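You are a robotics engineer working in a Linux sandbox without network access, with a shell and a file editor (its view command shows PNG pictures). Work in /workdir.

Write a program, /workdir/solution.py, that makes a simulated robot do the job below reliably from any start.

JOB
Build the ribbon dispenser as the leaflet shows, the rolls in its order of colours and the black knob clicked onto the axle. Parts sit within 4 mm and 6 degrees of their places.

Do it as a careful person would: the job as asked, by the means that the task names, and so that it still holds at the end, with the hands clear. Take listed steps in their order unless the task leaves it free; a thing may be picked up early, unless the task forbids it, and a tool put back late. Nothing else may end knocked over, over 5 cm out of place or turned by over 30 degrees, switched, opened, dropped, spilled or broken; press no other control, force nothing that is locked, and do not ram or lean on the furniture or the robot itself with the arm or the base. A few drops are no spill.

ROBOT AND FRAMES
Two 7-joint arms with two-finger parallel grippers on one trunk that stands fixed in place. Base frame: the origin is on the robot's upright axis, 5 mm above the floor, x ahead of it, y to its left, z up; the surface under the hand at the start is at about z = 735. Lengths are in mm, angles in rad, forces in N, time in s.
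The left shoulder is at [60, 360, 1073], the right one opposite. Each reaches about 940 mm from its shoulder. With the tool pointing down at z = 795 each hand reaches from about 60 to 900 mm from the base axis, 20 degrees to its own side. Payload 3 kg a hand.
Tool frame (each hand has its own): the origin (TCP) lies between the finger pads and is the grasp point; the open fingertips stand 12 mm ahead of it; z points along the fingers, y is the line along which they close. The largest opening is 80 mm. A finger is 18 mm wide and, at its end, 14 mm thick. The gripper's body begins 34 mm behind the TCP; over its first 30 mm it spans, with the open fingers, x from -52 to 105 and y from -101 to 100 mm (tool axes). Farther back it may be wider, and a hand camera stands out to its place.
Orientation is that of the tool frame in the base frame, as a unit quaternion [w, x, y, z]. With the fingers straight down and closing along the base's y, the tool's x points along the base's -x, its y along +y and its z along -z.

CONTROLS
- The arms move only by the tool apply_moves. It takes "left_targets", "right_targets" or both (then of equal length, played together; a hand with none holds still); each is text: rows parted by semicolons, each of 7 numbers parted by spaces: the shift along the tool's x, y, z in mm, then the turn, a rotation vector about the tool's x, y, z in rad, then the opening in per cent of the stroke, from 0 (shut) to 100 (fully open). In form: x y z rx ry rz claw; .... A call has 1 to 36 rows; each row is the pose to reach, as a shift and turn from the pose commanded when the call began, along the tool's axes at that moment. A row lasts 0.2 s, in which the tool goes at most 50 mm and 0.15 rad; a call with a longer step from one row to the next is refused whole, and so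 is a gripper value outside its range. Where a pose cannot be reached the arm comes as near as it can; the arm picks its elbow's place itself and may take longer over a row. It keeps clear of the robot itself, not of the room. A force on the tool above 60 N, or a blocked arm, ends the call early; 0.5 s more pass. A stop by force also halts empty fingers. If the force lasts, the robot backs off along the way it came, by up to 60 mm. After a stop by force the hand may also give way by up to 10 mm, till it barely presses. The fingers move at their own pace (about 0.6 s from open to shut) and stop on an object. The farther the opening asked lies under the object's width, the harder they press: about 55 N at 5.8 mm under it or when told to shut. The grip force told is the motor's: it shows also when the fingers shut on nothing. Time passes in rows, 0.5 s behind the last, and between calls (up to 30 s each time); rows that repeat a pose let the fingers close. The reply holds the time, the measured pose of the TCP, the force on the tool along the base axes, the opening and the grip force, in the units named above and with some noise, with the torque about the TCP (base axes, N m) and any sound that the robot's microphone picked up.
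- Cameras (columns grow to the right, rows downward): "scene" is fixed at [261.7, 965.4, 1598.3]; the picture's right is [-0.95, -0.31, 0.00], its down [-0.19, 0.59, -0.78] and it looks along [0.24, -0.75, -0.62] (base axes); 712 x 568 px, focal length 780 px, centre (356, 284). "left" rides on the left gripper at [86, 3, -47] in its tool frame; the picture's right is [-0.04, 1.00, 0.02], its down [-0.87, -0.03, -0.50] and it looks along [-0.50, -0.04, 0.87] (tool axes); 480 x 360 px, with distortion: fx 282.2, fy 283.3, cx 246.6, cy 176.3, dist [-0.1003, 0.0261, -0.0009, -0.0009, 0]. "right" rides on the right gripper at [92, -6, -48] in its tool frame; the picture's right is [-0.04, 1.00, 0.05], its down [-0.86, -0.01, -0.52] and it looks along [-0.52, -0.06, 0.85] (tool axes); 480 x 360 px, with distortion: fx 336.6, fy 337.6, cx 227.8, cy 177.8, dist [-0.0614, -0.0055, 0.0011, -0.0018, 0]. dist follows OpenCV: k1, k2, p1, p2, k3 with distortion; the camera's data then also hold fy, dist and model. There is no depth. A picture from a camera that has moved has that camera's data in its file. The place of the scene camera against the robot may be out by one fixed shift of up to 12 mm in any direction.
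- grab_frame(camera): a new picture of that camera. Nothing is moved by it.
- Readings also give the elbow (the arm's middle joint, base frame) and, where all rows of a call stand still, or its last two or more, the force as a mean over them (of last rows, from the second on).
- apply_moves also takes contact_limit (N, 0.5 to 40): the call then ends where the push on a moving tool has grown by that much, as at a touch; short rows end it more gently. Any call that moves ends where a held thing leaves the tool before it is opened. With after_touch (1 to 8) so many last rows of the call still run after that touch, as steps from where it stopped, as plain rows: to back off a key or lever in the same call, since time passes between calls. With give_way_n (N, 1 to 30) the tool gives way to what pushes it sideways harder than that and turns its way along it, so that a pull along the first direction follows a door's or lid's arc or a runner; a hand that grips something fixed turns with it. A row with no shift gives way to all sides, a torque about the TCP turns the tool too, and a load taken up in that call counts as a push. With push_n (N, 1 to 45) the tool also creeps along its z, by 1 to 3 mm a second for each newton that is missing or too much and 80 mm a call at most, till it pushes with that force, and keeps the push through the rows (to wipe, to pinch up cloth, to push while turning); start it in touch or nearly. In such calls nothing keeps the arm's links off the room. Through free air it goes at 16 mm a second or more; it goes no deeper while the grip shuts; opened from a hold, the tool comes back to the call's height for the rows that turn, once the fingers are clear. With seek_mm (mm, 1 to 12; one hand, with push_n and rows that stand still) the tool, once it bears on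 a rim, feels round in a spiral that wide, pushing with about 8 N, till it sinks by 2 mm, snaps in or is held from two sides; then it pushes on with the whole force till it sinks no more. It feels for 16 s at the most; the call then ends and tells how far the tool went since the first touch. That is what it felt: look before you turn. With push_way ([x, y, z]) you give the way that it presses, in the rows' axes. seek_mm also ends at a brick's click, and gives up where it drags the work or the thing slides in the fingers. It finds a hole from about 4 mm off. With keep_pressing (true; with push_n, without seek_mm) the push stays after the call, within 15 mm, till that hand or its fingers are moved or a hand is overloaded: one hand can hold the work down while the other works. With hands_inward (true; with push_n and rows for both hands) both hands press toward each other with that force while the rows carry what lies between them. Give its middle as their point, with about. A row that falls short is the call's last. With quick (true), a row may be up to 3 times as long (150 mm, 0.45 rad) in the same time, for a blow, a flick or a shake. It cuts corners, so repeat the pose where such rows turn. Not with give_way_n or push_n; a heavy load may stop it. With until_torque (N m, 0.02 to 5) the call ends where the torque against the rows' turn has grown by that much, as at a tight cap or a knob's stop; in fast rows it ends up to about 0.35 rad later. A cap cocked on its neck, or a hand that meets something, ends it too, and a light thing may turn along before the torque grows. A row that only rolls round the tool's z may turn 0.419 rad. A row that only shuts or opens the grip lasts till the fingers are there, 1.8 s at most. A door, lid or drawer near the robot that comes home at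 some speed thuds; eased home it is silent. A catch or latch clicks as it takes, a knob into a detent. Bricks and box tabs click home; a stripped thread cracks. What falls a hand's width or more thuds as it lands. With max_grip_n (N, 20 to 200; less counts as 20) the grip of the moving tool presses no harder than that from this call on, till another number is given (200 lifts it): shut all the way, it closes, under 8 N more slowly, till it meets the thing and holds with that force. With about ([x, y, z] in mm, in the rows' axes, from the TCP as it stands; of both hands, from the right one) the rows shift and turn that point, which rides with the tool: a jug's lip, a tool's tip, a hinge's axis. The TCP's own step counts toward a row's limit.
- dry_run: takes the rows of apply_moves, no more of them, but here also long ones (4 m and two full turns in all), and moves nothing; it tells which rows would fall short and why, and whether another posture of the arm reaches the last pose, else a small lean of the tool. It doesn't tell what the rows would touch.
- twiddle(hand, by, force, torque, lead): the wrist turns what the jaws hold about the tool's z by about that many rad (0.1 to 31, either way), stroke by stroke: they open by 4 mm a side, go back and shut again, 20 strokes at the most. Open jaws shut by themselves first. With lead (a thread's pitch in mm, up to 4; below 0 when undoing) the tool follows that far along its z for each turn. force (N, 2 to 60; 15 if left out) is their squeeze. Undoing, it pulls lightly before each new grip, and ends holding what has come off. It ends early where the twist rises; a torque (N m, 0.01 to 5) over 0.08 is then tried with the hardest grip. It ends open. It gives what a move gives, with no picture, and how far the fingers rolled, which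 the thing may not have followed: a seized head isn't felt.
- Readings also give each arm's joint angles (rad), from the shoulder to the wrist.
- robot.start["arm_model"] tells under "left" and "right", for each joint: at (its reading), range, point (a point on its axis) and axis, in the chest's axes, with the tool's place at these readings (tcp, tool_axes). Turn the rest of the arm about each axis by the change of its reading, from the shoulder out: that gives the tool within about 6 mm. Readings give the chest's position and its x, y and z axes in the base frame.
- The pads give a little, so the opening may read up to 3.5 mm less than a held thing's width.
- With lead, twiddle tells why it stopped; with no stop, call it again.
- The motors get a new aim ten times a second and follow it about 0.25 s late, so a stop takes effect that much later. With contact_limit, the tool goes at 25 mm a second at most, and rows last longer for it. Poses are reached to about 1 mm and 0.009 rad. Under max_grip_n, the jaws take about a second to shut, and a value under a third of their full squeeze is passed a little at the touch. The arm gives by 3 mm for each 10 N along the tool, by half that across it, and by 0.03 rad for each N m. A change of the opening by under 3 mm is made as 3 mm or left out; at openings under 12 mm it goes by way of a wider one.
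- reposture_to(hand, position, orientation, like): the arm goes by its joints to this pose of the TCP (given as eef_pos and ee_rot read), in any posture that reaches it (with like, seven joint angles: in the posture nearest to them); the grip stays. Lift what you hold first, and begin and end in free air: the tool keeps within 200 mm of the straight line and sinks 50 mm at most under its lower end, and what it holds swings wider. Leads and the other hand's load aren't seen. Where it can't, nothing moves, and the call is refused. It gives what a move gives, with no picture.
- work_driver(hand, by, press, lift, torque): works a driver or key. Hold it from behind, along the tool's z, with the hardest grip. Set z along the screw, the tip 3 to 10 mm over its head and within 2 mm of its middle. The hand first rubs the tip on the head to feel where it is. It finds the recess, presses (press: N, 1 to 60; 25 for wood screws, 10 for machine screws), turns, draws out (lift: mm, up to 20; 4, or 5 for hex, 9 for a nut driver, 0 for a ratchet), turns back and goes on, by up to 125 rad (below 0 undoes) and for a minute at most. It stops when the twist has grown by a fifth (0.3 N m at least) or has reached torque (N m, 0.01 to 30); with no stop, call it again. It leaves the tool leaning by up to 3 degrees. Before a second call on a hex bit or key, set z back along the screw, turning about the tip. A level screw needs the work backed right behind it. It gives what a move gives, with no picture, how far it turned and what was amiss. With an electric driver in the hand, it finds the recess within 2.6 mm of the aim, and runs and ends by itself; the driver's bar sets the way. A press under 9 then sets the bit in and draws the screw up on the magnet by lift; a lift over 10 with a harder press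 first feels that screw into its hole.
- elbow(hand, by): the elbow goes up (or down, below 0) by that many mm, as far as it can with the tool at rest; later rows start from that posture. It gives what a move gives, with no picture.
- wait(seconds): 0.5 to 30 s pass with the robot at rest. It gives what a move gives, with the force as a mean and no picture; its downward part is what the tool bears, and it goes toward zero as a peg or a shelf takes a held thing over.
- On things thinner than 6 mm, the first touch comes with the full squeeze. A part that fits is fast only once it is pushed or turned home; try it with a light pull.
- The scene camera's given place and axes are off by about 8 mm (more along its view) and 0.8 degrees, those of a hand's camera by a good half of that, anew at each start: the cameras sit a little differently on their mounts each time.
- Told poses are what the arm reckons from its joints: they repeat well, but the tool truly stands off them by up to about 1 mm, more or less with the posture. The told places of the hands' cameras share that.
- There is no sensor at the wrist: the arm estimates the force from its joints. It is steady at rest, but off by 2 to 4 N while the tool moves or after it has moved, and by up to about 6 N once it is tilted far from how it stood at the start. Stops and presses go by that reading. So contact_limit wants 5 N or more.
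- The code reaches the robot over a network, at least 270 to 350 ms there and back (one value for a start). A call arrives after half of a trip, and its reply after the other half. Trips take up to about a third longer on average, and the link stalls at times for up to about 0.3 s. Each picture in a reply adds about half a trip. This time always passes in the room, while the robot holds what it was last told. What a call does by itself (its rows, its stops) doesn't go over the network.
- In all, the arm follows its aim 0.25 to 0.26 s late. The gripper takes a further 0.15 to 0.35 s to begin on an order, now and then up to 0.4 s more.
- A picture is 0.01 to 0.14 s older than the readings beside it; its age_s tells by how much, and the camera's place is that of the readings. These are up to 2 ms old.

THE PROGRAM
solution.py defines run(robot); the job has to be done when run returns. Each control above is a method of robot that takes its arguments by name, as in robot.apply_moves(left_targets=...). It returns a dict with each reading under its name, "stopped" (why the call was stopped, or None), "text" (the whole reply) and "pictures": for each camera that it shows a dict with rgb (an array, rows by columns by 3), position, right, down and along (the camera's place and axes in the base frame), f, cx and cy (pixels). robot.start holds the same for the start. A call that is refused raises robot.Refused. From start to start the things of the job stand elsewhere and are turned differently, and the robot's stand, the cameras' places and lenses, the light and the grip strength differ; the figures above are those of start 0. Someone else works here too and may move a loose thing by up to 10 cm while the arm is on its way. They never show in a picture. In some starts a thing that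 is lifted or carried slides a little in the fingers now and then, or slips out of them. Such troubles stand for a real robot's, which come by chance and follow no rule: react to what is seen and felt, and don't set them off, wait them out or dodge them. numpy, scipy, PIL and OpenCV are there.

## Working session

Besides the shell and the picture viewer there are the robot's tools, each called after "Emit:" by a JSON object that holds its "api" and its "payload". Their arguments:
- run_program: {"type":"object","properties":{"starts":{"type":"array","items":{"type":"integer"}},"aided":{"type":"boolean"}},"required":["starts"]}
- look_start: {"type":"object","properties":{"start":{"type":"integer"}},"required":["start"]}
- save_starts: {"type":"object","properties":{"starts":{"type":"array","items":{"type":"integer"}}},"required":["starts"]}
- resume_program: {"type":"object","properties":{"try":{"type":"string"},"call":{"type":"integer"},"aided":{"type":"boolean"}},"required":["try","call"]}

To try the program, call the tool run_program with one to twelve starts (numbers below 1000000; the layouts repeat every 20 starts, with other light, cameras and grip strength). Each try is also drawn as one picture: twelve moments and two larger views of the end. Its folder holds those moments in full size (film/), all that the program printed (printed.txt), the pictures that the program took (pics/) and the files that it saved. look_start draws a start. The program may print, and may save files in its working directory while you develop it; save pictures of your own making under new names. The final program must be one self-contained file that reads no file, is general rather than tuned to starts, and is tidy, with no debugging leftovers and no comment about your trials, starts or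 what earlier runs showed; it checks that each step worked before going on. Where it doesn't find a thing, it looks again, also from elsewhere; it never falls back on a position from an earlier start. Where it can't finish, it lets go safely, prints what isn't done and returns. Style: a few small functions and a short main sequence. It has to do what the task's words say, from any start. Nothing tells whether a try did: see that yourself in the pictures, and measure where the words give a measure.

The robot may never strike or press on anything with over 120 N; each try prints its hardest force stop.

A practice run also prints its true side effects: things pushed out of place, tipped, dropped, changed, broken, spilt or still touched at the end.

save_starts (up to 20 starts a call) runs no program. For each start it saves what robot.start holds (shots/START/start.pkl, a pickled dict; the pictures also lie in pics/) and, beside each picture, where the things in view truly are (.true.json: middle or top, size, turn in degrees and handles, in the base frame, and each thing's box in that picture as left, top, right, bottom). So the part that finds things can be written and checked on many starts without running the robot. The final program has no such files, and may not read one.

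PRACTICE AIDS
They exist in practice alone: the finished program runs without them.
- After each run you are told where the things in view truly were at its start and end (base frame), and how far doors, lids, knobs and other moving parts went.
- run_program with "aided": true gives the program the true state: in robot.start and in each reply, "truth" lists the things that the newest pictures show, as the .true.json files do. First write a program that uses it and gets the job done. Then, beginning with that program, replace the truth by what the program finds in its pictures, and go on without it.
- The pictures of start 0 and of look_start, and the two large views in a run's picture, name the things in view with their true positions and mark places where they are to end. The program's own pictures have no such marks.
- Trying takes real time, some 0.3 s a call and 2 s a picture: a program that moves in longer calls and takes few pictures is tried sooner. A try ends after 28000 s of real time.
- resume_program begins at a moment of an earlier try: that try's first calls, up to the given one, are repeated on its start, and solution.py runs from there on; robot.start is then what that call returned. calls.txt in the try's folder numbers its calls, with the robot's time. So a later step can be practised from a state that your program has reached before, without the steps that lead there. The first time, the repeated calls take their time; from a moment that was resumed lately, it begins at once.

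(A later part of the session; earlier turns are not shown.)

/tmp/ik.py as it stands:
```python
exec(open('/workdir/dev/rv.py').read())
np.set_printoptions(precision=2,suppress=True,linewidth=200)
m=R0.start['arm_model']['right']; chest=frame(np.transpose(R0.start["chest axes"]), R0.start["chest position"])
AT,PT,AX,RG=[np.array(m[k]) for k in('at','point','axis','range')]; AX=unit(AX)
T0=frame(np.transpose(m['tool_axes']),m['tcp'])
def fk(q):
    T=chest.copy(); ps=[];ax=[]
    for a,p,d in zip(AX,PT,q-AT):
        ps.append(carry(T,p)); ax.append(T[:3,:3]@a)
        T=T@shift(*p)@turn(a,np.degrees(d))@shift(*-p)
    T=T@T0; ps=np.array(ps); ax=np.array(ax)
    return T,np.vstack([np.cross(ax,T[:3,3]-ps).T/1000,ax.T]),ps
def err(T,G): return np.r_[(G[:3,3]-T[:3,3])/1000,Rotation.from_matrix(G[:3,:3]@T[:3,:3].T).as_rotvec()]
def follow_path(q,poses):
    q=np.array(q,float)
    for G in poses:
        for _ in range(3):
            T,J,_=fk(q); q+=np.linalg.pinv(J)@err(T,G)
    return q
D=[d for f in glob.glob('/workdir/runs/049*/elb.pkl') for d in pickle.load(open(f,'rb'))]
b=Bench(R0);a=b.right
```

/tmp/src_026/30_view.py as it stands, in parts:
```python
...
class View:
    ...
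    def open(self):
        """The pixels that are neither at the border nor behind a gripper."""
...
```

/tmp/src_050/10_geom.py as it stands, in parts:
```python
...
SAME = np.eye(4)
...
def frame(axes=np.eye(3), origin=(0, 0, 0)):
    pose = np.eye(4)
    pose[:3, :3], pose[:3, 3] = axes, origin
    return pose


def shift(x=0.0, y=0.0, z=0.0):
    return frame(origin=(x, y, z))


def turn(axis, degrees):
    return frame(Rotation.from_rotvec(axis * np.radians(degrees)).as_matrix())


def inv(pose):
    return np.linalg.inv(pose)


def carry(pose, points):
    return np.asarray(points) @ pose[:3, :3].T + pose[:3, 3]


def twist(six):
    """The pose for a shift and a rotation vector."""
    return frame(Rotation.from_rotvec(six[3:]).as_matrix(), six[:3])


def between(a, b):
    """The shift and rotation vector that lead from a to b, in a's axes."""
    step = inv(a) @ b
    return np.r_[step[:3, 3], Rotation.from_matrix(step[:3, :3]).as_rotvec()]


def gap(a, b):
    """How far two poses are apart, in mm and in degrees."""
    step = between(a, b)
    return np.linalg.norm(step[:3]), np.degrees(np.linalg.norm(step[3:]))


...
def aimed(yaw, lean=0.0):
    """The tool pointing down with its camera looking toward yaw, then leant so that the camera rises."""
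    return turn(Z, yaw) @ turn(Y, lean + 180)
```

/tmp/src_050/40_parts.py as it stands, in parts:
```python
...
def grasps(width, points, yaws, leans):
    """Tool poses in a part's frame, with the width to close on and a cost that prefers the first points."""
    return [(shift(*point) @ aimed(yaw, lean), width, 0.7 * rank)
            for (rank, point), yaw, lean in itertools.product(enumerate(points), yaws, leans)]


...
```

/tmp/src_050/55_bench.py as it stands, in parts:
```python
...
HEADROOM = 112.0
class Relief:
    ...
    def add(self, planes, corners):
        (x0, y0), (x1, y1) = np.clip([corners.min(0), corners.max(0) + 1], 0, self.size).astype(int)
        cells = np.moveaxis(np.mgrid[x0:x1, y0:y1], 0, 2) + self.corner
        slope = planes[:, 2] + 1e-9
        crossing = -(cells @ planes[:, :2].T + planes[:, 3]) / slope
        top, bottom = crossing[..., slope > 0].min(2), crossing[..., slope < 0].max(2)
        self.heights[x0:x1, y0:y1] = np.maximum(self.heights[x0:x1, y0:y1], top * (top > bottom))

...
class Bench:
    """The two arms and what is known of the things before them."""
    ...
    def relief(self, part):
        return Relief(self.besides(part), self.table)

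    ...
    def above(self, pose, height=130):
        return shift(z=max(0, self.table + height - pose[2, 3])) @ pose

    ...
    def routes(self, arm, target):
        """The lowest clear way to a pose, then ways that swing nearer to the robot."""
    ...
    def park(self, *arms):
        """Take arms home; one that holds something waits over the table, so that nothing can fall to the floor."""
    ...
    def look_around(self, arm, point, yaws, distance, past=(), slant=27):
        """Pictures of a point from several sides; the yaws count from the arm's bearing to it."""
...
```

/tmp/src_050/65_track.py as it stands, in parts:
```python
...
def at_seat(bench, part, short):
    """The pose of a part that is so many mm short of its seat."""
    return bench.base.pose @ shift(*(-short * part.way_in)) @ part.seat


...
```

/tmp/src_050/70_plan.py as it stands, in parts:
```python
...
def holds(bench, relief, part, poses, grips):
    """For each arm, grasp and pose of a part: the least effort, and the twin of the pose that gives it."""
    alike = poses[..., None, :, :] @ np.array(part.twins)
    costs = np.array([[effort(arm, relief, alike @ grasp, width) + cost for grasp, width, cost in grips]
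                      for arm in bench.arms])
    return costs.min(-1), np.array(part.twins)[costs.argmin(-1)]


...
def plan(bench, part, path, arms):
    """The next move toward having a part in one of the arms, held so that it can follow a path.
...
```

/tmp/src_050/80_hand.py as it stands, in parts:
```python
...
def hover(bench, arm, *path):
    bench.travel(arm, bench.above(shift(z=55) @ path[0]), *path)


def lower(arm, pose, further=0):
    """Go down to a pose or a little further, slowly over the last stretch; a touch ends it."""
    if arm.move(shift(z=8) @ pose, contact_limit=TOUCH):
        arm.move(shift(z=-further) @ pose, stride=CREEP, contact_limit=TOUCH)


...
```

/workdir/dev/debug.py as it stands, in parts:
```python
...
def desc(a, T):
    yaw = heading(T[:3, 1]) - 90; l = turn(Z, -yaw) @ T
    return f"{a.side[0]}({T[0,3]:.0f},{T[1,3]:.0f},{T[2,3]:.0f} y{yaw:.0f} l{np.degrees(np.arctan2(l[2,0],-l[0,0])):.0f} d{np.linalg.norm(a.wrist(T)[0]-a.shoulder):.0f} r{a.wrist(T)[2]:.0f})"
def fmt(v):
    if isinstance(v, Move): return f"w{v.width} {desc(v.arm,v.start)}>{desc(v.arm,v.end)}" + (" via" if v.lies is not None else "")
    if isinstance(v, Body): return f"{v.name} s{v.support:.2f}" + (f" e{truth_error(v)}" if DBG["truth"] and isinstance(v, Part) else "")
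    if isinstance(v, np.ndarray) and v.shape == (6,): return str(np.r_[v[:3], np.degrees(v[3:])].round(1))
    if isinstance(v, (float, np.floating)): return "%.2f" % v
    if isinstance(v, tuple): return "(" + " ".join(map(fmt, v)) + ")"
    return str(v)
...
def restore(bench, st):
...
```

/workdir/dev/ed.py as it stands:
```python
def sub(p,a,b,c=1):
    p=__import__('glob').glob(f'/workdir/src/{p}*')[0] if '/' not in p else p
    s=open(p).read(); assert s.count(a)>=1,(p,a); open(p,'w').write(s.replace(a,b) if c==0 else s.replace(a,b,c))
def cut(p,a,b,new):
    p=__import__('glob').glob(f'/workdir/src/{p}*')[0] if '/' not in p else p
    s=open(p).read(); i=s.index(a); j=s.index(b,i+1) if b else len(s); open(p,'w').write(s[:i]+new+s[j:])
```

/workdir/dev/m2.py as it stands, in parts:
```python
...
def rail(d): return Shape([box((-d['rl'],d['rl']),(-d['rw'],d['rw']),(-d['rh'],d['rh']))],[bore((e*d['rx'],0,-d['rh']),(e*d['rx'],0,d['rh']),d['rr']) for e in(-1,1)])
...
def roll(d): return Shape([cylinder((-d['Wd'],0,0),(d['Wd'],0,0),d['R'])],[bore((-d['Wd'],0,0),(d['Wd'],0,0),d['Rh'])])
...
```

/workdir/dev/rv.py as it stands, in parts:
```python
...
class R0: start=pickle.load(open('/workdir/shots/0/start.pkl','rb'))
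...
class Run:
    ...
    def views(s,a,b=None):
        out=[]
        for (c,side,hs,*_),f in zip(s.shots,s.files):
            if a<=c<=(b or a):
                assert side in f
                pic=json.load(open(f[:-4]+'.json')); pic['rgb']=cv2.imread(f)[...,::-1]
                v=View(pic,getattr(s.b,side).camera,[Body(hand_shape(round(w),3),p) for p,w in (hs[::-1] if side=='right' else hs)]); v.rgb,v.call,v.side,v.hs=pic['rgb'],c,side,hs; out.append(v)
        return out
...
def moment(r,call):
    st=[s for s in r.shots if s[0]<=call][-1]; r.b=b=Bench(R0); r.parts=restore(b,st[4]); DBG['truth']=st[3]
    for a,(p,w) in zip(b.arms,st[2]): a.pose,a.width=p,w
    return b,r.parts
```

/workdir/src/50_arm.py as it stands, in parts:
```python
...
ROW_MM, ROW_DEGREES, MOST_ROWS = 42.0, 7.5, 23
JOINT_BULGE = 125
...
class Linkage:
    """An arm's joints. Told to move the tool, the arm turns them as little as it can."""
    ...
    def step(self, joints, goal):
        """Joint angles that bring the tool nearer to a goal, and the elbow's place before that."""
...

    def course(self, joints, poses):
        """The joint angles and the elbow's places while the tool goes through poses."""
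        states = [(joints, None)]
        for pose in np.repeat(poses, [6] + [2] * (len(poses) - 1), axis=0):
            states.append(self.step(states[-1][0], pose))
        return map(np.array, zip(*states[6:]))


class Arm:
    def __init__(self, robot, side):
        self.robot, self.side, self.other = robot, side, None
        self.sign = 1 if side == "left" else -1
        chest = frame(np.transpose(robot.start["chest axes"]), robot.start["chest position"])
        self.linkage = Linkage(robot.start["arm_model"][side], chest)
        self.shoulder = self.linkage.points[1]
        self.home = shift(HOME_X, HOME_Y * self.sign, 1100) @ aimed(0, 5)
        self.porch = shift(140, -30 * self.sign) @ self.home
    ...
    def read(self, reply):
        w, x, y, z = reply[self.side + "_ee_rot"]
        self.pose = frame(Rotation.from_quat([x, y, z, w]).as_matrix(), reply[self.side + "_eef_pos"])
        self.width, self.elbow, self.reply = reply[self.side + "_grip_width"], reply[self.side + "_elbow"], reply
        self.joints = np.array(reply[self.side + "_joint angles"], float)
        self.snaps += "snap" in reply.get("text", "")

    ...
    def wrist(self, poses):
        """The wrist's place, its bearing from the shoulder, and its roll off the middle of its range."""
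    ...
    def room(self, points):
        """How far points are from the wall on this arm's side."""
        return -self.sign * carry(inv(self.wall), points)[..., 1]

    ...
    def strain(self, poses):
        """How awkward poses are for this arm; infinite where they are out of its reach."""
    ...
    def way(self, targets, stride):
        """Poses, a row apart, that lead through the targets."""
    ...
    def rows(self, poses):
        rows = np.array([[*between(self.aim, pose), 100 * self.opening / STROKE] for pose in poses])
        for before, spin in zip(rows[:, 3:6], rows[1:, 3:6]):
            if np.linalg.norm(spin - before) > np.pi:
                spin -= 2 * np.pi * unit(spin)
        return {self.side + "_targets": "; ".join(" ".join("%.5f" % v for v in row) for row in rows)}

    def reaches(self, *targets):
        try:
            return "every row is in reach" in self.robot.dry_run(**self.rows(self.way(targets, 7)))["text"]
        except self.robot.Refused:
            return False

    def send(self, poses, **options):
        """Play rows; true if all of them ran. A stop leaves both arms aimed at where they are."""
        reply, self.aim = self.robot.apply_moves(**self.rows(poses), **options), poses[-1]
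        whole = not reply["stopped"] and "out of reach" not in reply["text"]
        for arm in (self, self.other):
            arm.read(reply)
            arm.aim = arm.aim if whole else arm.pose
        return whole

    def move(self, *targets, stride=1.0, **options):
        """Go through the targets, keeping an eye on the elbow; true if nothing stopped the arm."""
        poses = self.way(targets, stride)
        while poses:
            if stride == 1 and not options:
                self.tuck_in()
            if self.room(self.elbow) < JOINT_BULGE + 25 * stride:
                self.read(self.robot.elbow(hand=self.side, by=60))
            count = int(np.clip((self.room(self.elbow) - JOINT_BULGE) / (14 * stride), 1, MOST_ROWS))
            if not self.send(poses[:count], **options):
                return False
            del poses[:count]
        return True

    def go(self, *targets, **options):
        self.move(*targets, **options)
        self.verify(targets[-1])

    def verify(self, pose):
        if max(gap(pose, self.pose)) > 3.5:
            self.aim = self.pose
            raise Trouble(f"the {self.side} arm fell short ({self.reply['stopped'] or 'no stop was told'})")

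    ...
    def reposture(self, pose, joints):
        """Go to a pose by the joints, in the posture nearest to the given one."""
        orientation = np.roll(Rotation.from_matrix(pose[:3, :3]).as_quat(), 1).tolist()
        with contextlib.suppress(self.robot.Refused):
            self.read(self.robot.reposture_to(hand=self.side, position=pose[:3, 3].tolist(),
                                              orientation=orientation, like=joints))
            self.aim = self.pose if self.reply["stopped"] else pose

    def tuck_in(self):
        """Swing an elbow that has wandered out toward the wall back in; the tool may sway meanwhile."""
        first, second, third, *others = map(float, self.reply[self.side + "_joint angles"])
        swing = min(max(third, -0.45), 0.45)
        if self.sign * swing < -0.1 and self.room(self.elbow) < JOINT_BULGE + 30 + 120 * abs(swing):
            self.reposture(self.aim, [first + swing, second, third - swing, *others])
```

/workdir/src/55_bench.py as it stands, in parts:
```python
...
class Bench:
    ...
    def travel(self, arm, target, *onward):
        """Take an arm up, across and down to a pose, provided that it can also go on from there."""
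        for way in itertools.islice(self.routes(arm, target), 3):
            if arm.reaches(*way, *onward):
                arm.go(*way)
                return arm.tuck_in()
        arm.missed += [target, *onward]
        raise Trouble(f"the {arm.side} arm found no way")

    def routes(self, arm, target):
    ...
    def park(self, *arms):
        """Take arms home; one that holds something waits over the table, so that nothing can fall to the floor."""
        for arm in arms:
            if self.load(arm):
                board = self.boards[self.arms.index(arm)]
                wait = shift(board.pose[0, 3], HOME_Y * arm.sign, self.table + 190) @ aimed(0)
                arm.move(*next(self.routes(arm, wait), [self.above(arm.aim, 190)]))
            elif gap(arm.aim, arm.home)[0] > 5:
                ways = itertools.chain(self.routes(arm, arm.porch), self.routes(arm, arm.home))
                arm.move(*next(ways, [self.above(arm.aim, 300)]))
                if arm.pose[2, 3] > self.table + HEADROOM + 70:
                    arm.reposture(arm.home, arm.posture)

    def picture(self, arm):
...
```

```bash
cd /workdir && cat > /tmp/ed2.py <<'E'
exec(open('/workdir/dev/ed.py').read())
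cut('50','    def course(self, joints, poses):','class Arm:','''    def course(self, joints, poses):
        """The joint angles and the elbow's place at each of the poses that the tool goes through."""
        states = [(joints, None)]
        for pose in np.repeat(poses, [6] + [3] * (len(poses) - 1), axis=0):
            states.append(self.step(states[-1][0], pose))
        return map(np.array, zip(*states[6::3]))


''')
cut('50','    def move(self, *targets','    def go(self','''    def move(self, *targets, stride=1.0, **options):
        """Go through the targets as far as the elbow keeps off the wall; true if nothing stopped the arm."""
        poses = self.way(targets, stride)
        while poses:
            if stride == 1 and not options:
                self.tuck_in(poses)
            if self.room(self.elbow) < JOINT_BULGE + 10:
                self.read(self.robot.elbow(hand=self.side, by=60))
            count = int(np.clip((self.room(self.elbow) - JOINT_BULGE) / (14 * stride), 1, MOST_ROWS))
            now, *ahead = self.foresee(self.joints, poses[:count])
            count = (np.minimum.accumulate(ahead) > min(JOINT_BULGE - 10, now - 1)).sum()
            if not count or not self.send(poses[:count], **options):
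                return False
            del poses[:count]
        return True

''')
cut('50','    def tuck_in(self):',None,'''    def foresee(self, joints, poses):
        """The elbow's room now and at each of the poses, starting in a posture; at a joint's end it may swing far."""
        joints, elbows = self.linkage.course(joints, [self.aim, *poses])
        overrun = np.abs(joints - np.clip(joints, *self.linkage.range)).max(1)
        return self.room(elbows) - np.minimum(1000 * overrun, 100 + 100 * overrun)

    def tuck_in(self, poses):
        """Swing the elbow aside if it would come near the wall along poses; the tool may sway meanwhile."""
        for _ in range(4):
            postures = self.joints + np.outer([0, 0.4, -0.4], [1, 0, -1, 0, 0, 0, 0])
            rooms = [min(*self.foresee(joints, poses), JOINT_BULGE + 50) for joints in postures]
            if max(rooms) < rooms[0] + 5:
                break
            log("   tuck", self.side, np.array(rooms), self.joints, self.aim[:3, 3])
            self.reposture(self.aim, postures[np.argmax(rooms)].tolist())
        return max(rooms) > JOINT_BULGE


''')
sub('55','''                arm.go(*way)
                return arm.tuck_in()
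''','''                arm.go(*way)
                if arm.tuck_in(arm.way(onward, 0.5)) or not onward:
                    return
                break
''')
sub('55','''                arm.move(*next(self.routes(arm, wait), [self.above(arm.aim, 190)]))
''','''                if not arm.move(*next(self.routes(arm, wait), [self.above(arm.aim, 190)])):
                    self.untwist(arm, shift(z=100) @ wait)
''')
sub('55','''                if arm.pose[2, 3] > self.table + HEADROOM + 70:
                    arm.reposture(arm.home, arm.posture)
''','''                self.untwist(arm, arm.home)

    def untwist(self, arm, pose):
        """Take an arm to a pose in its usual posture, provided that it is well up in the air."""
        if arm.pose[2, 3] > self.table + HEADROOM + 55:
            arm.reposture(pose, arm.posture)
''')
E
python3 /tmp/ed2.py; tail -c 200 src/50_arm.py | cat -A | tail -4; grep -n "wall\|FAR_OFF" src/6*.py
cat > /tmp/ik4.py <<'E'
exec(open('/tmp/ik.py').read())
def log(*a): pass
a.wall=shift(y=-665)
n=[0]
def rep(pose,j): a.joints=list(a.linkage.course(np.array(j),[pose]))[0][-1]; n[0]+=1
a.reposture=rep
out=[]
for T,rec in D:
    q0,s,poses,q1,el,ok=rec[1]
    a.aim=s; a.joints=np.array(q0); P=a.way([T],.5); before=a.foresee(a.joints,P).min(); n[0]=0
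    ok=a.tuck_in(P); out.append((before,a.foresee(a.joints,P).min(),n[0],ok,np.isfinite(a.strain(T)),a.room(el),a.joints[2]))
out=np.array(out,float); print(out[np.argsort(out[:,0])[:30]].round(1)); print((out[:,2]>0).mean())
# the rail
r=Run('050_start160'); bb,parts=moment(r,664); rail=parts[-1]; A=bb.right; print(rail.pose.round(2),A.wall[:2,3],A.pose.round(2))
tool=shift(z=-(A.pose[2,3]-761))@A.pose
A.aim=shift(z=50)@tool; q=np.array([1.447,-.565,-1.972,2.9,0,0,-1.5])
from scipy.optimize import least_squares
sol=min((least_squares(lambda x: err(fk(np.r_[q[:3],x])[0],A.aim),[2.9,j5,j6,j7]) for j5 in(-1,0,1) for j6 in(-.3,.3) for j7 in (-2,-1)),key=lambda s:s.cost); q[3:]=sol.x; print(q,sol.cost)
Q,L=A.linkage.course(q,[A.aim]+A.way([A.pose],.2)); print(Q[-1],A.room(L).round())
A.aim=A.pose; A.joints=Q[-1]
def rep2(pose,j): A.joints=list(A.linkage.course(np.array(j),[pose]))[0][-1]; print('tuck',A.joints)
A.reposture=rep2
P=A.way([tool],.5); print(A.foresee(A.joints,P).round()); print(A.tuck_in(P),A.foresee(A.joints,P).round(),list(A.linkage.course(A.joints,[A.aim]+P))[0][-1])
E
python3 /tmp/ik4.py
```

```text
            self.reposture(self.aim, postures[np.argmax(rooms)].tolist())$
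        return max(rooms) > JOINT_BULGE$
$
$
src/60_survey.py:4:FAR_OFF, GIVING_WAY = 1000, 0.6
src/60_survey.py:51:def find_walls(bench, views):
src/60_survey.py:52:    """Find the table's edge on each side, well beyond the things on it; a wall is taken to stand there."""
src/60_survey.py:56:                 for y in range(FAR_OFF, 480, -3) for angle in np.linspace(-12, 12, 49)]
src/60_survey.py:64:        arm.wall = lines[np.argmax(np.maximum(sums[0] / (sums[1] + 15), 0.4))]
src/60_survey.py:65:        log("wall", arm.wall[1, 3], heading(arm.wall[:, 0]), (sums[0] / (sums[1] + 15)).max())
src/60_survey.py:75:    find_walls(bench, views)
src/60_survey.py:125:    find_walls(bench, views)
[[ 49.5  49.5   0.    0.    1.  198.9  -1.4]
 [ 88.6  88.6   0.    0.    0.   88.1  -1.5]
 [ 93.4 318.2   2.    1.    1.  161.    0.8]
 [123.4 171.5   2.    1.    1.  569.9  -0.4]
 [131.3 211.6   2.    1.    1.  375.1  -0.7]
 [134.5 232.2   2.    1.    0.  132.   -0.9]
 [140.6 183.2   2.    1.    1.  150.9  -0.6]
 [141.  141.    0.    1.    0.  140.1  -1.1]
 [149.9 176.1   1.    1.    1.  198.1   0. ]
 [150.  150.    0.    1.    0.  146.9  -1.2]
 [156.9 163.    1.    1.    1.  306.9  -1.3]
 [162.6 249.    1.    1.    0.  153.1  -1. ]
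 [166.9 201.1   1.    1.    1.  582.9   0.2]
 [167.7 236.9   1.    1.    1.  150.9  -1. ]
 [167.9 167.9   0.    1.    1.  163.   -1. ]
 [181.6 181.6   0.    1.    1.  172.   -1.2]
 [182.3 182.3   0.    1.    0.  176.1  -1.2]
 [188.4 188.4   0.    1.    1.  368.1  -0.9]
 [189.3 189.3   0.    1.    1.  337.    0.1]
 [192.3 192.3   0.    1.    1.  190.   -0.8]
 [195.6 195.6   0.    1.    1.  196.1  -1.1]
 [197.7 197.7   0.    1.    1.  338.9   0.3]
 [198.2 198.2   0.    1.    1.  380.1   0.3]
 [198.6 198.6   0.    1.    1.  183.    0.1]
 [199.5 199.5   0.    1.    1.  213.1   0. ]
 [200.4 200.4   0.    1.    1.  198.9  -1. ]
 [200.6 200.6   0.    1.    1.  204.8   0.2]
 [201.4 201.4   0.    1.    1.  229.1  -1. ]
 [202.9 202.9   0.    1.    1.  210.2  -0.9]
 [205.4 205.4   0.    1.    1.  183.1   0.4]]
0.030303030303030304
[[   0.29   -0.88   -0.37  444.18]
 [   0.96    0.26    0.11 -379.96]
 [  -0.     -0.39    0.92  750.9 ]
 [   0.      0.      0.      1.  ]] [ 700. -691.] [[  -0.29   -0.88    0.38  424.7 ]
 [  -0.96    0.26   -0.11 -432.  ]
 [  -0.     -0.39   -0.92  865.  ]
 [   0.      0.      0.      1.  ]]
[ 1.45 -0.56 -1.97  2.73 -2.14  0.43  0.14] 4.240308599429163e-07
[ 1.15 -0.22 -1.63  2.77 -1.89  0.14  0.06] [102. 112. 123. 134. 148. 163. 181. 203.]
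[204. 162. 125.  98.  77.  59.]
tuck [ 1.45 -0.07 -1.89  2.72 -2.02  0.    0.28]
tuck [ 1.83 -0.05 -2.27  2.7  -2.1  -0.03  0.38]
tuck [ 2.23 -0.04 -2.65  2.68 -2.15 -0.04  0.44]
True [263. 246. 228. 210. 192. 175.] [ 2.21 -0.44 -2.6   2.58 -2.55  0.26  0.77]
```

```bash
cd /workdir && cat >> /tmp/ik.py <<'E'
def fkj(K,q):
    link,points,axes=SAME,[],[]
    turns=Rotation.from_rotvec(K.axes*(q-K.at)[:,None]).as_matrix()
    for point,axis,turned in zip(K.points,K.axes,turns):
        link=link@frame(turned,point-turned@point); points.append(carry(link,point)); axes.append(link[:3,:3]@axis)
    tool=link@K.tool
    return tool,np.vstack([np.cross(axes,tool[:3,3]-points).T/1000,np.transpose(axes)]),points[3]
def fine(s,poses,n):
    return [p@twist(between(p,g)*k/n) for p,g in zip([s,*poses],poses) for k in range(1,n+1)]
def real(K,q,poses,lam=0.05,w=1.0,it=30):
    q=np.array(q,float); W=np.r_[1,1,1,w,w,w]; els=[]; ok=True
    for G in poses:
        for _ in range(it):
            T,J,el=fkj(K,q); e=err(T,G)
            if np.linalg.norm(e[:3])<2e-4 and np.linalg.norm(e[3:])<2e-3: break
            J=J*W[:,None]; q=np.clip(q+J.T@np.linalg.solve(J@J.T+lam**2*np.eye(6),e*W),*K.range)
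        els.append(el)
        if np.linalg.norm(e[:3])>8e-3 or np.linalg.norm(e[3:])>.06: ok=False; break
    return q,np.array(els),ok
E
cat > /tmp/ik5.py <<'E'
exec(open('/tmp/ik.py').read())
H=[r for T,rec in D for r in rec if r[5] and (min(abs(r[0][5]),abs(r[3][5]))<.12 or r[0][5]*r[3][5]<0 or r[3][5]<-.4)]
print(len(H)); H=H[::2]
for n,lam,w in ((1,.05,1),(2,.05,1),(2,.02,1),(2,.05,.3),(2,.02,.3),(2,.1,1),(2,.01,1),(4,.02,1),(1,.01,1)):
    E=[]
    for q0,s,poses,q1,el,ok in H:
        q,els,ok=real(a.linkage,q0,[s]+fine(s,poses,n),lam,w); E.append((np.linalg.norm(el-els[-1]),np.abs(q-q1).max()))
    print(n,lam,w,np.percentile(E,[50,75,90,95,100],axis=0).T.round(2).tolist())
E=[]
for q0,s,poses,q1,el,ok in H:
    Q,L=a.linkage.course(np.array(q0),[s,*poses]); E.append((np.linalg.norm(el-L[-1]),np.abs(Q[-1]-q1).max()))
print('course',np.percentile(E,[50,75,90,95,100],axis=0).T.round(2).tolist())
E
python3 /tmp/ik5.py
```

```text
236
1 0.05 1 [[1.33, 2.47, 8.38, 14.67, 130.95], [0.02, 0.05, 0.11, 0.19, 1.17]]
2 0.05 1 [[1.27, 3.07, 8.9, 14.06, 127.6], [0.03, 0.04, 0.11, 0.19, 1.13]]
2 0.02 1 [[1.36, 2.17, 9.24, 11.67, 131.49], [0.02, 0.04, 0.11, 0.18, 1.18]]
2 0.05 0.3 [[2.42, 5.52, 11.12, 17.9, 124.07], [0.05, 0.09, 0.15, 0.2, 1.08]]
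2 0.02 0.3 [[1.22, 2.45, 8.11, 13.35, 129.97], [0.02, 0.04, 0.1, 0.15, 1.16]]
2 0.1 1 [[2.03, 4.99, 12.09, 16.29, 160.31], [0.04, 0.07, 0.15, 0.21, 1.2]]
2 0.01 1 [[1.57, 2.88, 9.4, 14.72, 132.28], [0.02, 0.04, 0.12, 0.2, 1.19]]
4 0.02 1 [[1.24, 2.55, 7.68, 11.66, 124.25], [0.02, 0.04, 0.1, 0.19, 1.09]]
1 0.01 1 [[2.71, 5.22, 13.21, 22.51, 136.49], [0.05, 0.09, 0.16, 0.24, 1.24]]
course [[2.99, 5.8, 13.06, 23.18, 130.15], [0.05, 0.09, 0.19, 0.25, 1.16]]
```

```bash
cd /workdir && cat > dev/fake.py <<'E'
exec(open('/tmp/ik.py').read())
def log(*a):
    if VERB: print(*map(fmt,a))
VERB=False
class Fake:
    start=R0.start
    class Refused(Exception): pass
    def __init__(s):
        s.K={k:Linkage(s.start['arm_model'][k],chest) for k in('left','right')}
        s.q={k:np.array(s.start[k+'_joint angles'],float) for k in s.K}; s.cmd={k:fkj(s.K[k],s.q[k])[0] for k in s.K}; s.reset()
    def reset(s): s.els=[]; s.sways=[]; s.calls=0; s.elb=0
    def reply(s,text=''):
        r=dict(stopped=None,text=text); s.calls+=1
        for k in s.K:
            T,_,el=fkj(s.K[k],s.q[k]); r.update({k+'_ee_rot':np.roll(Rotation.from_matrix(T[:3,:3]).as_quat(),1),k+'_eef_pos':T[:3,3],k+'_grip_width':80,k+'_elbow':el,k+'_joint angles':s.q[k].tolist()})
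        return r
    def poses(s,k,t): return [s.cmd[k]@twist(np.array(r.split(),float)[:6]) for r in t.split(';')]
    def apply_moves(s,**kw):
        k=[k for k in s.K if k+'_targets' in kw][0]; P=s.poses(k,kw[k+'_targets'])
        s.q[k],els,ok=real(s.K[k],s.q[k],fine(s.cmd[k],P,2),.02,.3); s.els+=list(els); s.cmd[k]=P[-1] if ok else fkj(s.K[k],s.q[k])[0]
        if VERB: print('  rows',len(P),ok,s.cmd[k][:3,3].round(),s.q[k],els[-1].round())
        return s.reply('' if ok else 'out of reach')
    def dry_run(s,**kw):
        k=[k for k in s.K if k+'_targets' in kw][0]; ok=real(s.K[k],s.q[k],fine(s.cmd[k],s.poses(k,kw[k+'_targets']),8),.02,.3)[2]
        if VERB and not ok: print('  dry fails')
        return dict(text='every row is in reach' if ok else '')
    def reposture_to(s,hand,position,orientation,like):
        G=frame(Rotation.from_quat(np.roll(orientation,-1)).as_matrix(),position); K=s.K[hand]
        q,_,ok=real(K,like,[G]*3,.05,.3,60)
        if not ok: raise s.Refused()
        A=s.cmd[hand]; S=[fkj(K,s.q[hand]+(q-s.q[hand])*t) for t in np.linspace(0,1,9)]; s.els+=[x[2] for x in S]
        if gap(A,G)[0]<3: s.sways.append(max(gap(G,x[0])[0] for x in S))
        s.q[hand],s.cmd[hand]=q,G
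        if VERB: print('  repost',G[:3,3].round(),q,s.sways[-1:])
        return s.reply()
    def elbow(s,hand,by):
        K=s.K[hand]; z0=fkj(K,s.q[hand])[2][2]; s.elb+=1
        for _ in range(40):
            q=s.q[hand]; _,J,el=fkj(K,q); n=np.linalg.svd(J)[2][-1]*.05
            c=max((real(K,q+d,[s.cmd[hand]],.02,.3)[0] for d in(n,-n)),key=lambda q:fkj(K,q)[2][2]); z=fkj(K,c)[2][2]
            if z<el[2]+.2 or z>z0+by: break
            s.q[hand]=c
        if VERB: print('  elbow',s.q[hand])
        return s.reply()
def fresh(run='050_start160',call=664):
    global _r
    if '_r' not in globals(): _r=Run(run)
    st=[x for x in _r.shots if x[0]<=call][-1]; F=Fake(); b=Bench(F); parts=restore(b,st[4])
    for a in b.arms: a.read(F.reply()); a.aim=a.pose
    b.picture=lambda arm: type('V',(),dict(pose=arm.pose@arm.camera.mount))
    b.park(*b.arms); F.reset(); return F,b,parts
E
cat > /tmp/f1.py <<'E'
exec(open('/workdir/dev/fake.py').read())
F,b,parts=fresh(); VERB=True; rail=parts[-1]; a=b.right
b.look_around(a,rail.pose[:3,3],(-35,35),230)
path=[at_seat(b,rail,o) for o in (20,10,0)]; mv=plan(b,rail,path,b.arms); print(fmt(mv))
hover(b,a,mv.start); a.go(shift(z=50)@mv.start); lower(a,mv.start); a.go(shift(z=30)@mv.start,stride=.2); hover(b,a,path[0]@inv(mv.offset),mv.end); print(a.room(F.els).min())
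E
python3 /tmp/f1.py; cat src/65_track.py
```

```text
  rows 9 True [ 419. -363.  906.] [ 0.11 -0.25 -0.13  2.85 -0.06  0.54  0.82] [  62. -371. 1399.]
  rows 11 True [ 425. -395.  906.] [ 0.24 -0.24 -0.38  2.82 -0.17  0.55 -0.4 ] [  67. -390. 1398.]
  rows 4 True [ 427. -405.  906.] [ 0.29 -0.24 -0.45  2.81 -0.2   0.55 -0.77] [  68. -395. 1397.]
w20 r(424,-432,761 y73 l0 d261 r36)>r(609,-67,826 y75 l0 d536 r2)
  rows 9 True [ 424. -432.  865.] [-0.44  0.03  0.01  2.68 -2.16 -0.06  0.46] [ 145. -398. 1386.]
  rows 2 True [ 424. -432.  811.] [-0.59  0.23  0.26  2.58 -2.6   0.07  0.97] [ 195. -425. 1363.]
  rows 2 True [ 424. -432.  769.] [-0.63  0.37  0.31  2.55 -2.68  0.18  1.03] [ 226. -450. 1340.]
  rows 5 True [ 424. -432.  761.] [-0.63  0.39  0.31  2.54 -2.69  0.2   1.03] [ 231. -455. 1334.]
  rows 4 True [ 424. -432.  791.] [-0.62  0.29  0.29  2.57 -2.65  0.12  1.  ] [ 210. -437. 1352.]
  rows 7 True [ 498. -286.  898.] [ 0.16 -0.03 -0.02  2.71 -0.39  0.26 -0.78] [ 133. -350. 1391.]
  rows 7 True [609. -67. 901.] [ 0.33  0.44  0.17  1.93 -0.1   0.78 -0.75] [ 252. -280. 1325.]
215.6460048020836
# ---------------------------------------------------------------- keeping track of parts

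# By how much a body may have moved: lying, along the room's axes; held, along the tool's.
NUDGED, PUSHED = (3, 3, 0.02, 2e-4, 2e-4, 0.03), (10, 10, 0.02, 2e-4, 2e-4, 0.1)
FIRM, SLID = (0.15, 0.15, 0.15, 0.003, 0.003, 0.003), (6, 0.1, 10, 0.002, 0.25, 0.002)


def follow(bench, body, views):
    """Fit a body near its supposed pose, or farther off if that is clearly better; false if it does not show."""
    before = body.pose
    pivot, near, far = (body.holder.pose, FIRM, SLID) if body.held else (shift(*before[:3, 3]), NUDGED, PUSHED)
    axes, origin = np.split((inv(before) @ pivot)[:3], [3], axis=1)
    about_pivot = np.block([[axes, np.cross(origin, axes, axis=0)], [0 * axes, axes]])
    spread = np.linspace(0.1, 1.2, 3000)[:, None] * far
    moves = np.array([twist(six) for six in np.random.default_rng(0).normal(0, spread)])
    locate(body, pivot @ moves @ inv(pivot) @ before, views, about_pivot * far, bench.things)
    least = 0.55 if body is bench.base else 0.4
    doubt = 0.1 + 0.15 * body.held * ramp(gap(pivot, body.pose @ inv(before) @ pivot)[0], 10, 25)
    trials = [(least, before), (body.support - doubt if body.support > 0.6 else 0, body.pose)]
    body.pose = before
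    fit({body: about_pivot * near}, views, bench.things)
    log("   follow", body, trials[1][0], between(before, trials[1][1]))
    borne_out, pose = max(*trials, (body.support, body.pose), key=lambda trial: trial[0])
    body.pose = before @ twist(between(before, pose) * [1, 1, 1, not body.round, 1, 1])
    return borne_out > least


def at_seat(bench, part, short):
    """The pose of a part that is so many mm short of its seat."""
    return bench.base.pose @ shift(*(-short * part.way_in)) @ part.seat


def shortfall(bench, part):
    return -between(at_seat(bench, part, 0), part.pose)[:3] @ part.way_in


def entered(bench, part):
    short = shortfall(bench, part)
    return part is not bench.base and abs(short) < part.lead and gap(at_seat(bench, part, short), part.pose)[0] < 10


def inspect(bench, part):
    """Look whether a part sits in its place, or else how far short of it; false if it is not in the dispenser."""
    shorts = np.unique(np.maximum(shortfall(bench, part) + np.arange(-16, 17, 4), 0))
    point, trials = carry(at_seat(bench, part, np.median(shorts)), part.landmark), []
    part.pass_to(bench.base)
    views = bench.look_around(bench.nearest(point), point, (-40, 40), 170, bench.besides(part))
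    if not follow(bench, bench.base, views):
        raise Trouble("the base is not where it was seen")
    for short, leeway, favour in [(0, np.diag(FIRM) * 2, 0.1), *[(short, LOOSE / 4, 0) for short in shorts]]:
        part.pose = at_seat(bench, part, short)
        fit({part: leeway}, views, bench.things, (4, 3, 2, 2))
        trials.append((part.support + favour - max(short - shorts[0], 0) / 200, part.pose))
    borne_out, part.pose = max(trials, key=lambda trial: trial[0])
    off = between(part.seat, part.offset) * [1, 1, 1, not part.round, 1, 1]
    log("check", part, bench.base.support, off, [round(float(t[0]), 2) for t in trials], views)
    seated = borne_out > 0.55 and np.linalg.norm(off[:3]) < 3.5 and np.degrees(np.linalg.norm(off[3:])) < 5.5
    part.offset, part.done = part.seat if seated else part.offset, seated and not part.needs_snap
    return borne_out > 0.55


def seek(bench, part):
    """Look closely at a part: where it was thought to be first, then farther and farther off while in doubt."""
    def certain_from(distance, radius):
        spot = np.r_[carry(part.pose, 0.4 * part.landmark)[:2], bench.table + 25]
        views = bench.look_around(bench.nearest(spot), spot, (-75, 0, 75), distance, bench.besides(part))
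        for board in bench.boards:
            if np.linalg.norm(board.pose[:3, 3] - spot) < 200:
                follow(bench, board, views)
        matches.append((find(bench, part, views, radius, postures) * (part.support + part.score), part.pose))
        return matches[-1][0] > CERTAIN

    postures, matches = (*part.rests * 3, *part.leanings), []
    part.pass_to(None)
    if not certain_from(180, 25):
        for radius in (0, 300, 600):
            if (not radius or find(bench, part, sweep(bench, radius / 8), radius, postures)) and certain_from(290, 150):
                break
        merit, part.pose = max(matches, key=lambda match: match[0])
        if not merit:
            raise Trouble(f"the {part.name} was not found")
        certain_from(180, 25)
    if isinstance(part, Knob) and hole_is_behind(bench, part):
        part.pose = part.pose @ HALF_TURN
    part.settle(bench.relief(part))


def hole_is_behind(bench, knob):
    """Look at one end of the knob; true if its hole is at the other end than supposed."""
    axis, centre = knob.pose[:3, 0], knob.pose[:3, 3]
    view = bench.look(bench.nearest(centre), centre, [e * axis - 1.1 * Z for e in BOTH], past=bench.besides(knob))
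    end = np.sign((view.pose[:3, 3] - centre) @ axis)
    rings = [carry(knob.pose @ spin, bench.scale * np.array([(8.5 * end, 2, 0), (8.5 * end, 7, 0)])) for spin in SPINS]
    middle, around = view.image.mean(2)[view.index(view.project(rings))].T
    log("   hole", end, unit(view.pose[:3, 3] - centre) @ axis, middle.min() / np.median(around))
    return (middle.min() < 0.6 * np.median(around)) != (end > 0)


def find_again(bench, part):
    if not part.held and not (entered(bench, part) and inspect(bench, part)):
        seek(bench, part)


def take_stock(bench):
    """Look over the whole table, and find anew whatever is no longer where it was."""
    views = sweep(bench)
    for thing in bench.things:
        if not thing.held and thing is not bench.base and support(thing, views, bench.things) < 0.3:
            with contextlib.suppress(Trouble):
                find_again(bench, thing) if isinstance(thing, Part) else find_fixture(bench, thing, views)
```

```bash
cd /workdir && cat > /tmp/f2.py <<'E'
exec(open('/workdir/dev/fake.py').read())
mode,lo,hi=sys.argv[1],int(sys.argv[2]),int(sys.argv[3]); VERB=hi-lo==1; out=[]
F,b,parts=fresh(); rail=parts[-1]; path=[at_seat(b,rail,o) for o in (20,10,0)]; mv=plan(b,rail,path,b.arms)
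for seed in range(lo,hi):
    rng=np.random.default_rng(seed); F,b,parts=fresh(); a=b.right; stage='look'
    if mode=='rail': T=shift(*rng.normal(0,6,2))@mv.start@twist(np.r_[0,0,0,rng.normal(0,.03,3)])
    else:
        a.wall=shift(y=-rng.uniform(640,720))
        while True:
            T=shift(rng.uniform(400,520 if mode=='near' else 850),rng.uniform(-480,-100 if mode=='near' else 250),760)@turn(carry(turn(Z,rng.uniform(-180,180)),Y),-rng.uniform(0,45))@aimed(rng.uniform(-120,200))
            if a.strain(T)<5: break
    try:
        b.look_around(a,T[:3,3]+[20,50,0],[(-75,0,75),(75,0,-75),(-35,35)][seed%3],rng.choice([180,230]))
        stage='hover'; hover(b,a,T); stage='down'; a.go(shift(z=50)@T); lower(a,T); a.verify(T); stage='lift'; a.go(shift(z=30)@T,stride=.2); stage='carry'; hover(b,a,path[0]@inv(mv.offset),mv.end); stage='park'; b.park(a); a.verify(a.home); stage='ok'
    except Trouble as e: pass
    out.append((seed,stage,a.room(F.els).min().round() if F.els else 999,len(F.sways),round(max(F.sways,default=0)),F.elb))
print(mode,collections.Counter(o[1] for o in out),'room',np.percentile([o[2] for o in out],[0,5,25,50]),'tucks',np.mean([o[3] for o in out]),'sway',np.percentile([o[4] for o in out],[90,98,100]),'elb',sum(o[5] for o in out))
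print([tuple(map(str,o)) for o in out if o[1]!='ok' or o[2]<125 or o[4]>20][:25])
E
(timeout 550 python3 /tmp/f2.py rail 0 60 >/tmp/o0.txt 2>&1 & timeout 550 python3 /tmp/f2.py near 0 100 >/tmp/o1.txt 2>&1; wait); cat /tmp/o0.txt /tmp/o1.txt | tr -d "'"
```

```text
rail Counter({ok: 42, hover: 13, carry: 5}) room [170.   181.7  217.75 235.  ] tucks 0.2 sway [1. 1. 1.] elb 0
[(2, hover, 252.0, 0, 0, 0), (3, hover, 252.0, 0, 0, 0), (12, hover, 252.0, 0, 0, 0), (15, hover, 252.0, 0, 0, 0), (17, hover, 252.0, 0, 0, 0), (18, hover, 252.0, 0, 0, 0), (23, hover, 252.0, 0, 0, 0), (25, carry, 176.0, 1, 0, 0), (27, hover, 252.0, 0, 0, 0), (30, carry, 252.0, 0, 0, 0), (31, carry, 213.0, 2, 1, 0), (33, hover, 252.0, 0, 0, 0), (36, hover, 252.0, 0, 0, 0), (39, hover, 252.0, 0, 0, 0), (49, carry, 220.0, 0, 0, 0), (50, hover, 252.0, 0, 0, 0), (53, hover, 252.0, 0, 0, 0), (58, carry, 190.0, 0, 0, 0)]
near Counter({ok: 99, hover: 1}) room [174.   234.75 256.5  273.  ] tucks 0.05 sway [0. 0. 3.] elb 0
[(57, hover, 289.0, 0, 0, 0)]
```

```bash
cd /workdir && for s in 2 25 30 49; do python3 /tmp/f2.py rail $s $((s+1)) | tail -14 | cut -c1-150; done
```

```text
  rows 6 True [ 550. -335. 1100.] [ 0.13 -0.14 -0.08  2.14 -0.01  1.23  0.06] [  97. -362. 1397.]
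  repost [ 410. -365. 1100.] [ 0.25 -0.6  -0.23  2.54 -0.13  1.28  0.11] []
  rows 5 True [ 550.  335. 1100.] [ 0.03 -0.14  0.02  2.14  0.01  1.23  0.05] [  97.  357. 1397.]
  repost [ 410.  365. 1100.] [-0.26 -0.6   0.21  2.54  0.12  1.28 -0.13] []
  rows 6 True [ 550. -335. 1100.] [ 0.13 -0.14 -0.08  2.14 -0.01  1.23  0.06] [  97. -362. 1397.]
  repost [ 410. -365. 1100.] [ 0.25 -0.6  -0.23  2.54 -0.13  1.28  0.11] []
  rows 9 True [ 420. -368.  916.] [ 0.1  -0.28 -0.14  2.84 -0.07  0.58  0.81] [  53. -372. 1399.]
  rows 11 True [ 427. -401.  916.] [ 0.24 -0.27 -0.39  2.81 -0.18  0.59 -0.4 ] [  58. -393. 1398.]
  rows 4 True [ 429. -410.  916.] [ 0.29 -0.27 -0.46  2.8  -0.21  0.59 -0.77] [  59. -399. 1397.]
  dry fails
  dry fails
  dry fails
rail Counter({'hover': 1}) room [252. 252. 252. 252.] tucks 0.0 sway [0. 0. 0.] elb 0
[('2', 'hover', '252.0', '0', '0', '0')]
  rows 11 True [ 427. -394.  906.] [ 0.24 -0.28 -0.42  2.93 -0.35  0.3   0.08] [  54. -396. 1397.]
  rows 10 True [ 427. -429.  896.] [ 0.15 -0.18 -0.59  2.96 -0.87 -0.03 -0.75] [  78. -404. 1396.]
  rows 2 True [ 427. -432.  865.] [-0.84  0.09  0.43  2.6  -2.42 -0.12  0.72] [ 154. -414. 1381.]
   tuck right [162.21 175.   142.97] [-0.84  0.09  0.43  2.6  -2.42 -0.12  0.72] [ 426.52 -431.98  865.28]
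  repost [ 427. -432.  865.] [-0.76  0.09  0.37  2.58 -2.52 -0.13  0.84] [np.float64(0.22361327112608717)]
  rows 2 True [ 427. -432.  811.] [-0.9   0.28  0.52  2.56 -2.64  0.04  0.92] [ 190. -456. 1357.]
  rows 2 True [ 427. -432.  769.] [-0.9   0.43  0.51  2.53 -2.68  0.16  0.91] [ 214. -488. 1331.]
  rows 5 True [ 427. -432.  761.] [-0.9   0.45  0.5   2.53 -2.69  0.18  0.91] [ 218. -494. 1325.]
  rows 4 True [ 427. -432.  791.] [-0.9   0.35  0.52  2.55 -2.66  0.1   0.92] [ 201. -472. 1345.]
  dry fails
  dry fails
  dry fails
rail Counter({'carry': 1}) room [176. 176. 176. 176.] tucks 1.0 sway [0. 0. 0.] elb 0
[('25', 'carry', '176.0', '1', '0', '0')]
  rows 10 True [ 449. -383.  872.] [ 0.14 -0.06 -0.2   2.76 -0.03  0.44 -0.04] [ 124. -368. 1393.]
  rows 12 True [ 458. -384.  872.] [ 0.19 -0.04 -0.26  2.73 -0.02  0.44 -1.35] [ 132. -367. 1391.]
  rows 1 True [ 458. -384.  872.] [ 0.19 -0.04 -0.26  2.73 -0.02  0.44 -1.35] [ 132. -367. 1391.]
  dry fails
  rows 7 True [ 434. -427.  865.] [-1.44 -0.07  1.23  2.99 -0.21 -0.2  -1.27] [ 138. -355. 1390.]
  rows 2 True [ 434. -427.  811.] [-2.62 -0.34  2.36  2.91 -0.49 -0.44 -0.99] [ 228. -331. 1351.]
  rows 2 True [ 434. -427.  769.] [-2.72 -0.55  2.5   2.85 -0.46 -0.58 -0.95] [ 282. -315. 1308.]
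  rows 5 True [ 434. -427.  761.] [-2.86 -0.54  2.67  2.85 -0.31 -0.58 -1.09] [ 286. -334. 1307.]
  rows 4 True [ 434. -427.  791.] [-2.83 -0.39  2.62  2.9  -0.31 -0.5  -1.13] [ 250. -342. 1338.]
  dry fails
  dry fails
  dry fails
rail Counter({'carry': 1}) room [252. 252. 252. 252.] tucks 0.0 sway [0. 0. 0.] elb 0
[('30', 'carry', '252.0', '0', '0', '0')]
  rows 4 True [ 418. -379.  916.] [ 0.29 -0.3  -0.39  2.84 -0.2   0.59  0.09] [  49. -396. 1397.]
  rows 10 True [ 428. -351.  916.] [ 0.19 -0.26 -0.18  2.82 -0.08  0.58  1.13] [  61. -375. 1399.]
  rows 11 True [ 428. -385.  906.] [ 0.23 -0.27 -0.38  2.93 -0.38  0.29  0.14] [  55. -393. 1398.]
  rows 10 True [ 428. -420.  896.] [-0.03 -0.15 -0.4   2.92 -1.13 -0.05 -0.48] [  87. -393. 1397.]
  rows 2 True [ 428. -424.  865.] [-0.43  0.07  0.11  2.58 -2.61 -0.1   1.01] [ 158. -395. 1382.]
  rows 2 True [ 428. -424.  811.] [-0.59  0.24  0.31  2.55 -2.78  0.05  1.18] [ 199. -424. 1361.]
  rows 2 True [ 428. -424.  769.] [-0.61  0.37  0.32  2.53 -2.82  0.16  1.19] [ 230. -446. 1338.]
  rows 5 True [ 428. -424.  761.] [-0.61  0.4   0.31  2.52 -2.83  0.18  1.19] [ 235. -450. 1333.]
  rows 4 True [ 428. -424.  791.] [-0.6   0.3   0.32  2.54 -2.8   0.11  1.19] [ 214. -435. 1351.]
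  dry fails
  dry fails
  dry fails
rail Counter({'carry': 1}) room [220. 220. 220. 220.] tucks 0.0 sway [0. 0. 0.] elb 0
[('49', 'carry', '220.0', '0', '0', '0')]
```

```bash
cd /workdir && cat > /tmp/f3.py <<'E'
exec(open('/workdir/dev/fake.py').read())
F,b,parts=fresh(); rail=parts[-1]; a=b.right; path=[at_seat(b,rail,o) for o in (20,10,0)]
er=Arm.elbow_room; Arm.elbow_room=lambda s,p,w: 999
costs,tw=holds(b,b.relief(rail),rail,np.array([rail.pose,*path]),rail.grasps)
tot=costs[...,0]+costs[...,1:].max(2); seen=set(); G=[]
for i in np.argsort(tot[1]):
    if not np.isfinite(tot[1,i]): break
    g=rail.grasps[i][0]; T=rail.pose@tw[1,i,0]@g; key=(round(g[0,3]/30),round(g[0,2],1))
    if key in seen: continue
    seen.add(key); G.append(T); print(len(G)-1,tot[1,i].round(1),g[:3,3].round(),desc(a,T),T[:3,2].round(2),er(a,T,a.wrist(T)[0]).round())
pickle.dump(G,open('/tmp/G.pkl','wb'))
print('any', [(i,costs[1,i,0].round(1),desc(a,rail.pose@tw[1,i,0]@rail.grasps[i][0])) for i in np.argsort(costs[1,:,0])[:6]])
E
python3 /tmp/f3.py
```

```text
0 77.3 [-42.   0.  11.] r(428,-419,761 y73 l-19 d264 r70) [ 0.45  0.22 -0.87] 119.0
1 77.5 [-55.   0.  11.] r(424,-432,761 y73 l0 d261 r36) [ 0.37 -0.11 -0.92] 175.0
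2 77.8 [-55.   0.  11.] r(424,-432,761 y73 l19 d270 r5) [ 0.25 -0.43 -0.87] 117.0
3 78.1 [-55.   0.  11.] r(424,-432,761 y73 l-19 d264 r73) [ 0.45  0.22 -0.87] 114.0
4 79.3 [42.  0. 11.] r(428,-419,761 y-107 l19 d264 r-110) [ 0.45  0.22 -0.87] 119.0
5 80.6 [55.  0. 11.] r(424,-432,761 y-107 l19 d264 r-107) [ 0.45  0.22 -0.87] 114.0
6 81.2 [55.  0. 11.] r(424,-432,761 y-107 l-0 d261 r-144) [ 0.37 -0.11 -0.92] 175.0
7 83.2 [-83.   0.  11.] r(416,-459,761 y73 l0 d260 r43) [ 0.37 -0.11 -0.92] 174.0
8 83.6 [-83.   0.  11.] r(416,-459,761 y73 l19 d266 r9) [ 0.25 -0.43 -0.87] 115.0
9 83.6 [-83.   0.  11.] r(416,-459,761 y73 l-19 d265 r78) [ 0.45  0.22 -0.87] 103.0
10 86.4 [83.  0. 11.] r(416,-459,761 y-107 l-0 d260 r-137) [ 0.37 -0.11 -0.92] 174.0
11 87.1 [83.  0. 11.] r(416,-459,761 y-107 l19 d265 r-102) [ 0.45  0.22 -0.87] 103.0
12 87.7 [ 0.  0. 12.] r(440,-379,762 y73 l0 d268 r22) [ 0.37 -0.11 -0.92] 177.0
13 92.1 [-28.   0.  12.] r(432,-405,762 y73 l0 d263 r29) [ 0.37 -0.11 -0.92] 176.0
14 93.0 [28.  0. 12.] r(447,-352,762 y73 l0 d275 r16) [ 0.37 -0.11 -0.92] 179.0
15 95.2 [-42.   0.  12.] r(428,-418,762 y73 l19 d272 r2) [ 0.25 -0.43 -0.87] 119.0
any [(np.int64(140), np.float64(45.3), 'r(424,-432,761 y73 l19 d270 r5)'), (np.int64(138), np.float64(45.3), 'r(424,-432,761 y73 l0 d261 r36)'), (np.int64(139), np.float64(45.5), 'r(424,-432,761 y73 l-19 d264 r73)'), (np.int64(144), np.float64(45.8), 'r(420,-445,761 y73 l0 d260 r39)'), (np.int64(146), np.float64(45.8), 'r(420,-445,761 y73 l19 d268 r7)'), (np.int64(145), np.float64(45.9), 'r(420,-445,761 y73 l-19 d264 r75)')]
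```

```bash
cd /workdir && ls runs/050_start160 | tail -8; python3 - <<'E'
exec(open('/workdir/dev/rv.py').read())
r=Run('050_start160'); vs=r.views(650,664); print([v.call for v in vs])
cv2.imwrite('/tmp/s.png',np.vstack([np.hstack([v.rgb[::-1,::-1,::-1] for v in vs[i:i+2]]) for i in (len(vs)-4,len(vs)-2)]))
E
```

```text
f716_find_base.jpg
f744_find_base.jpg
film
film.png
log.txt
pics
printed.txt
solution.py
[654, 657, 661, 664]
```

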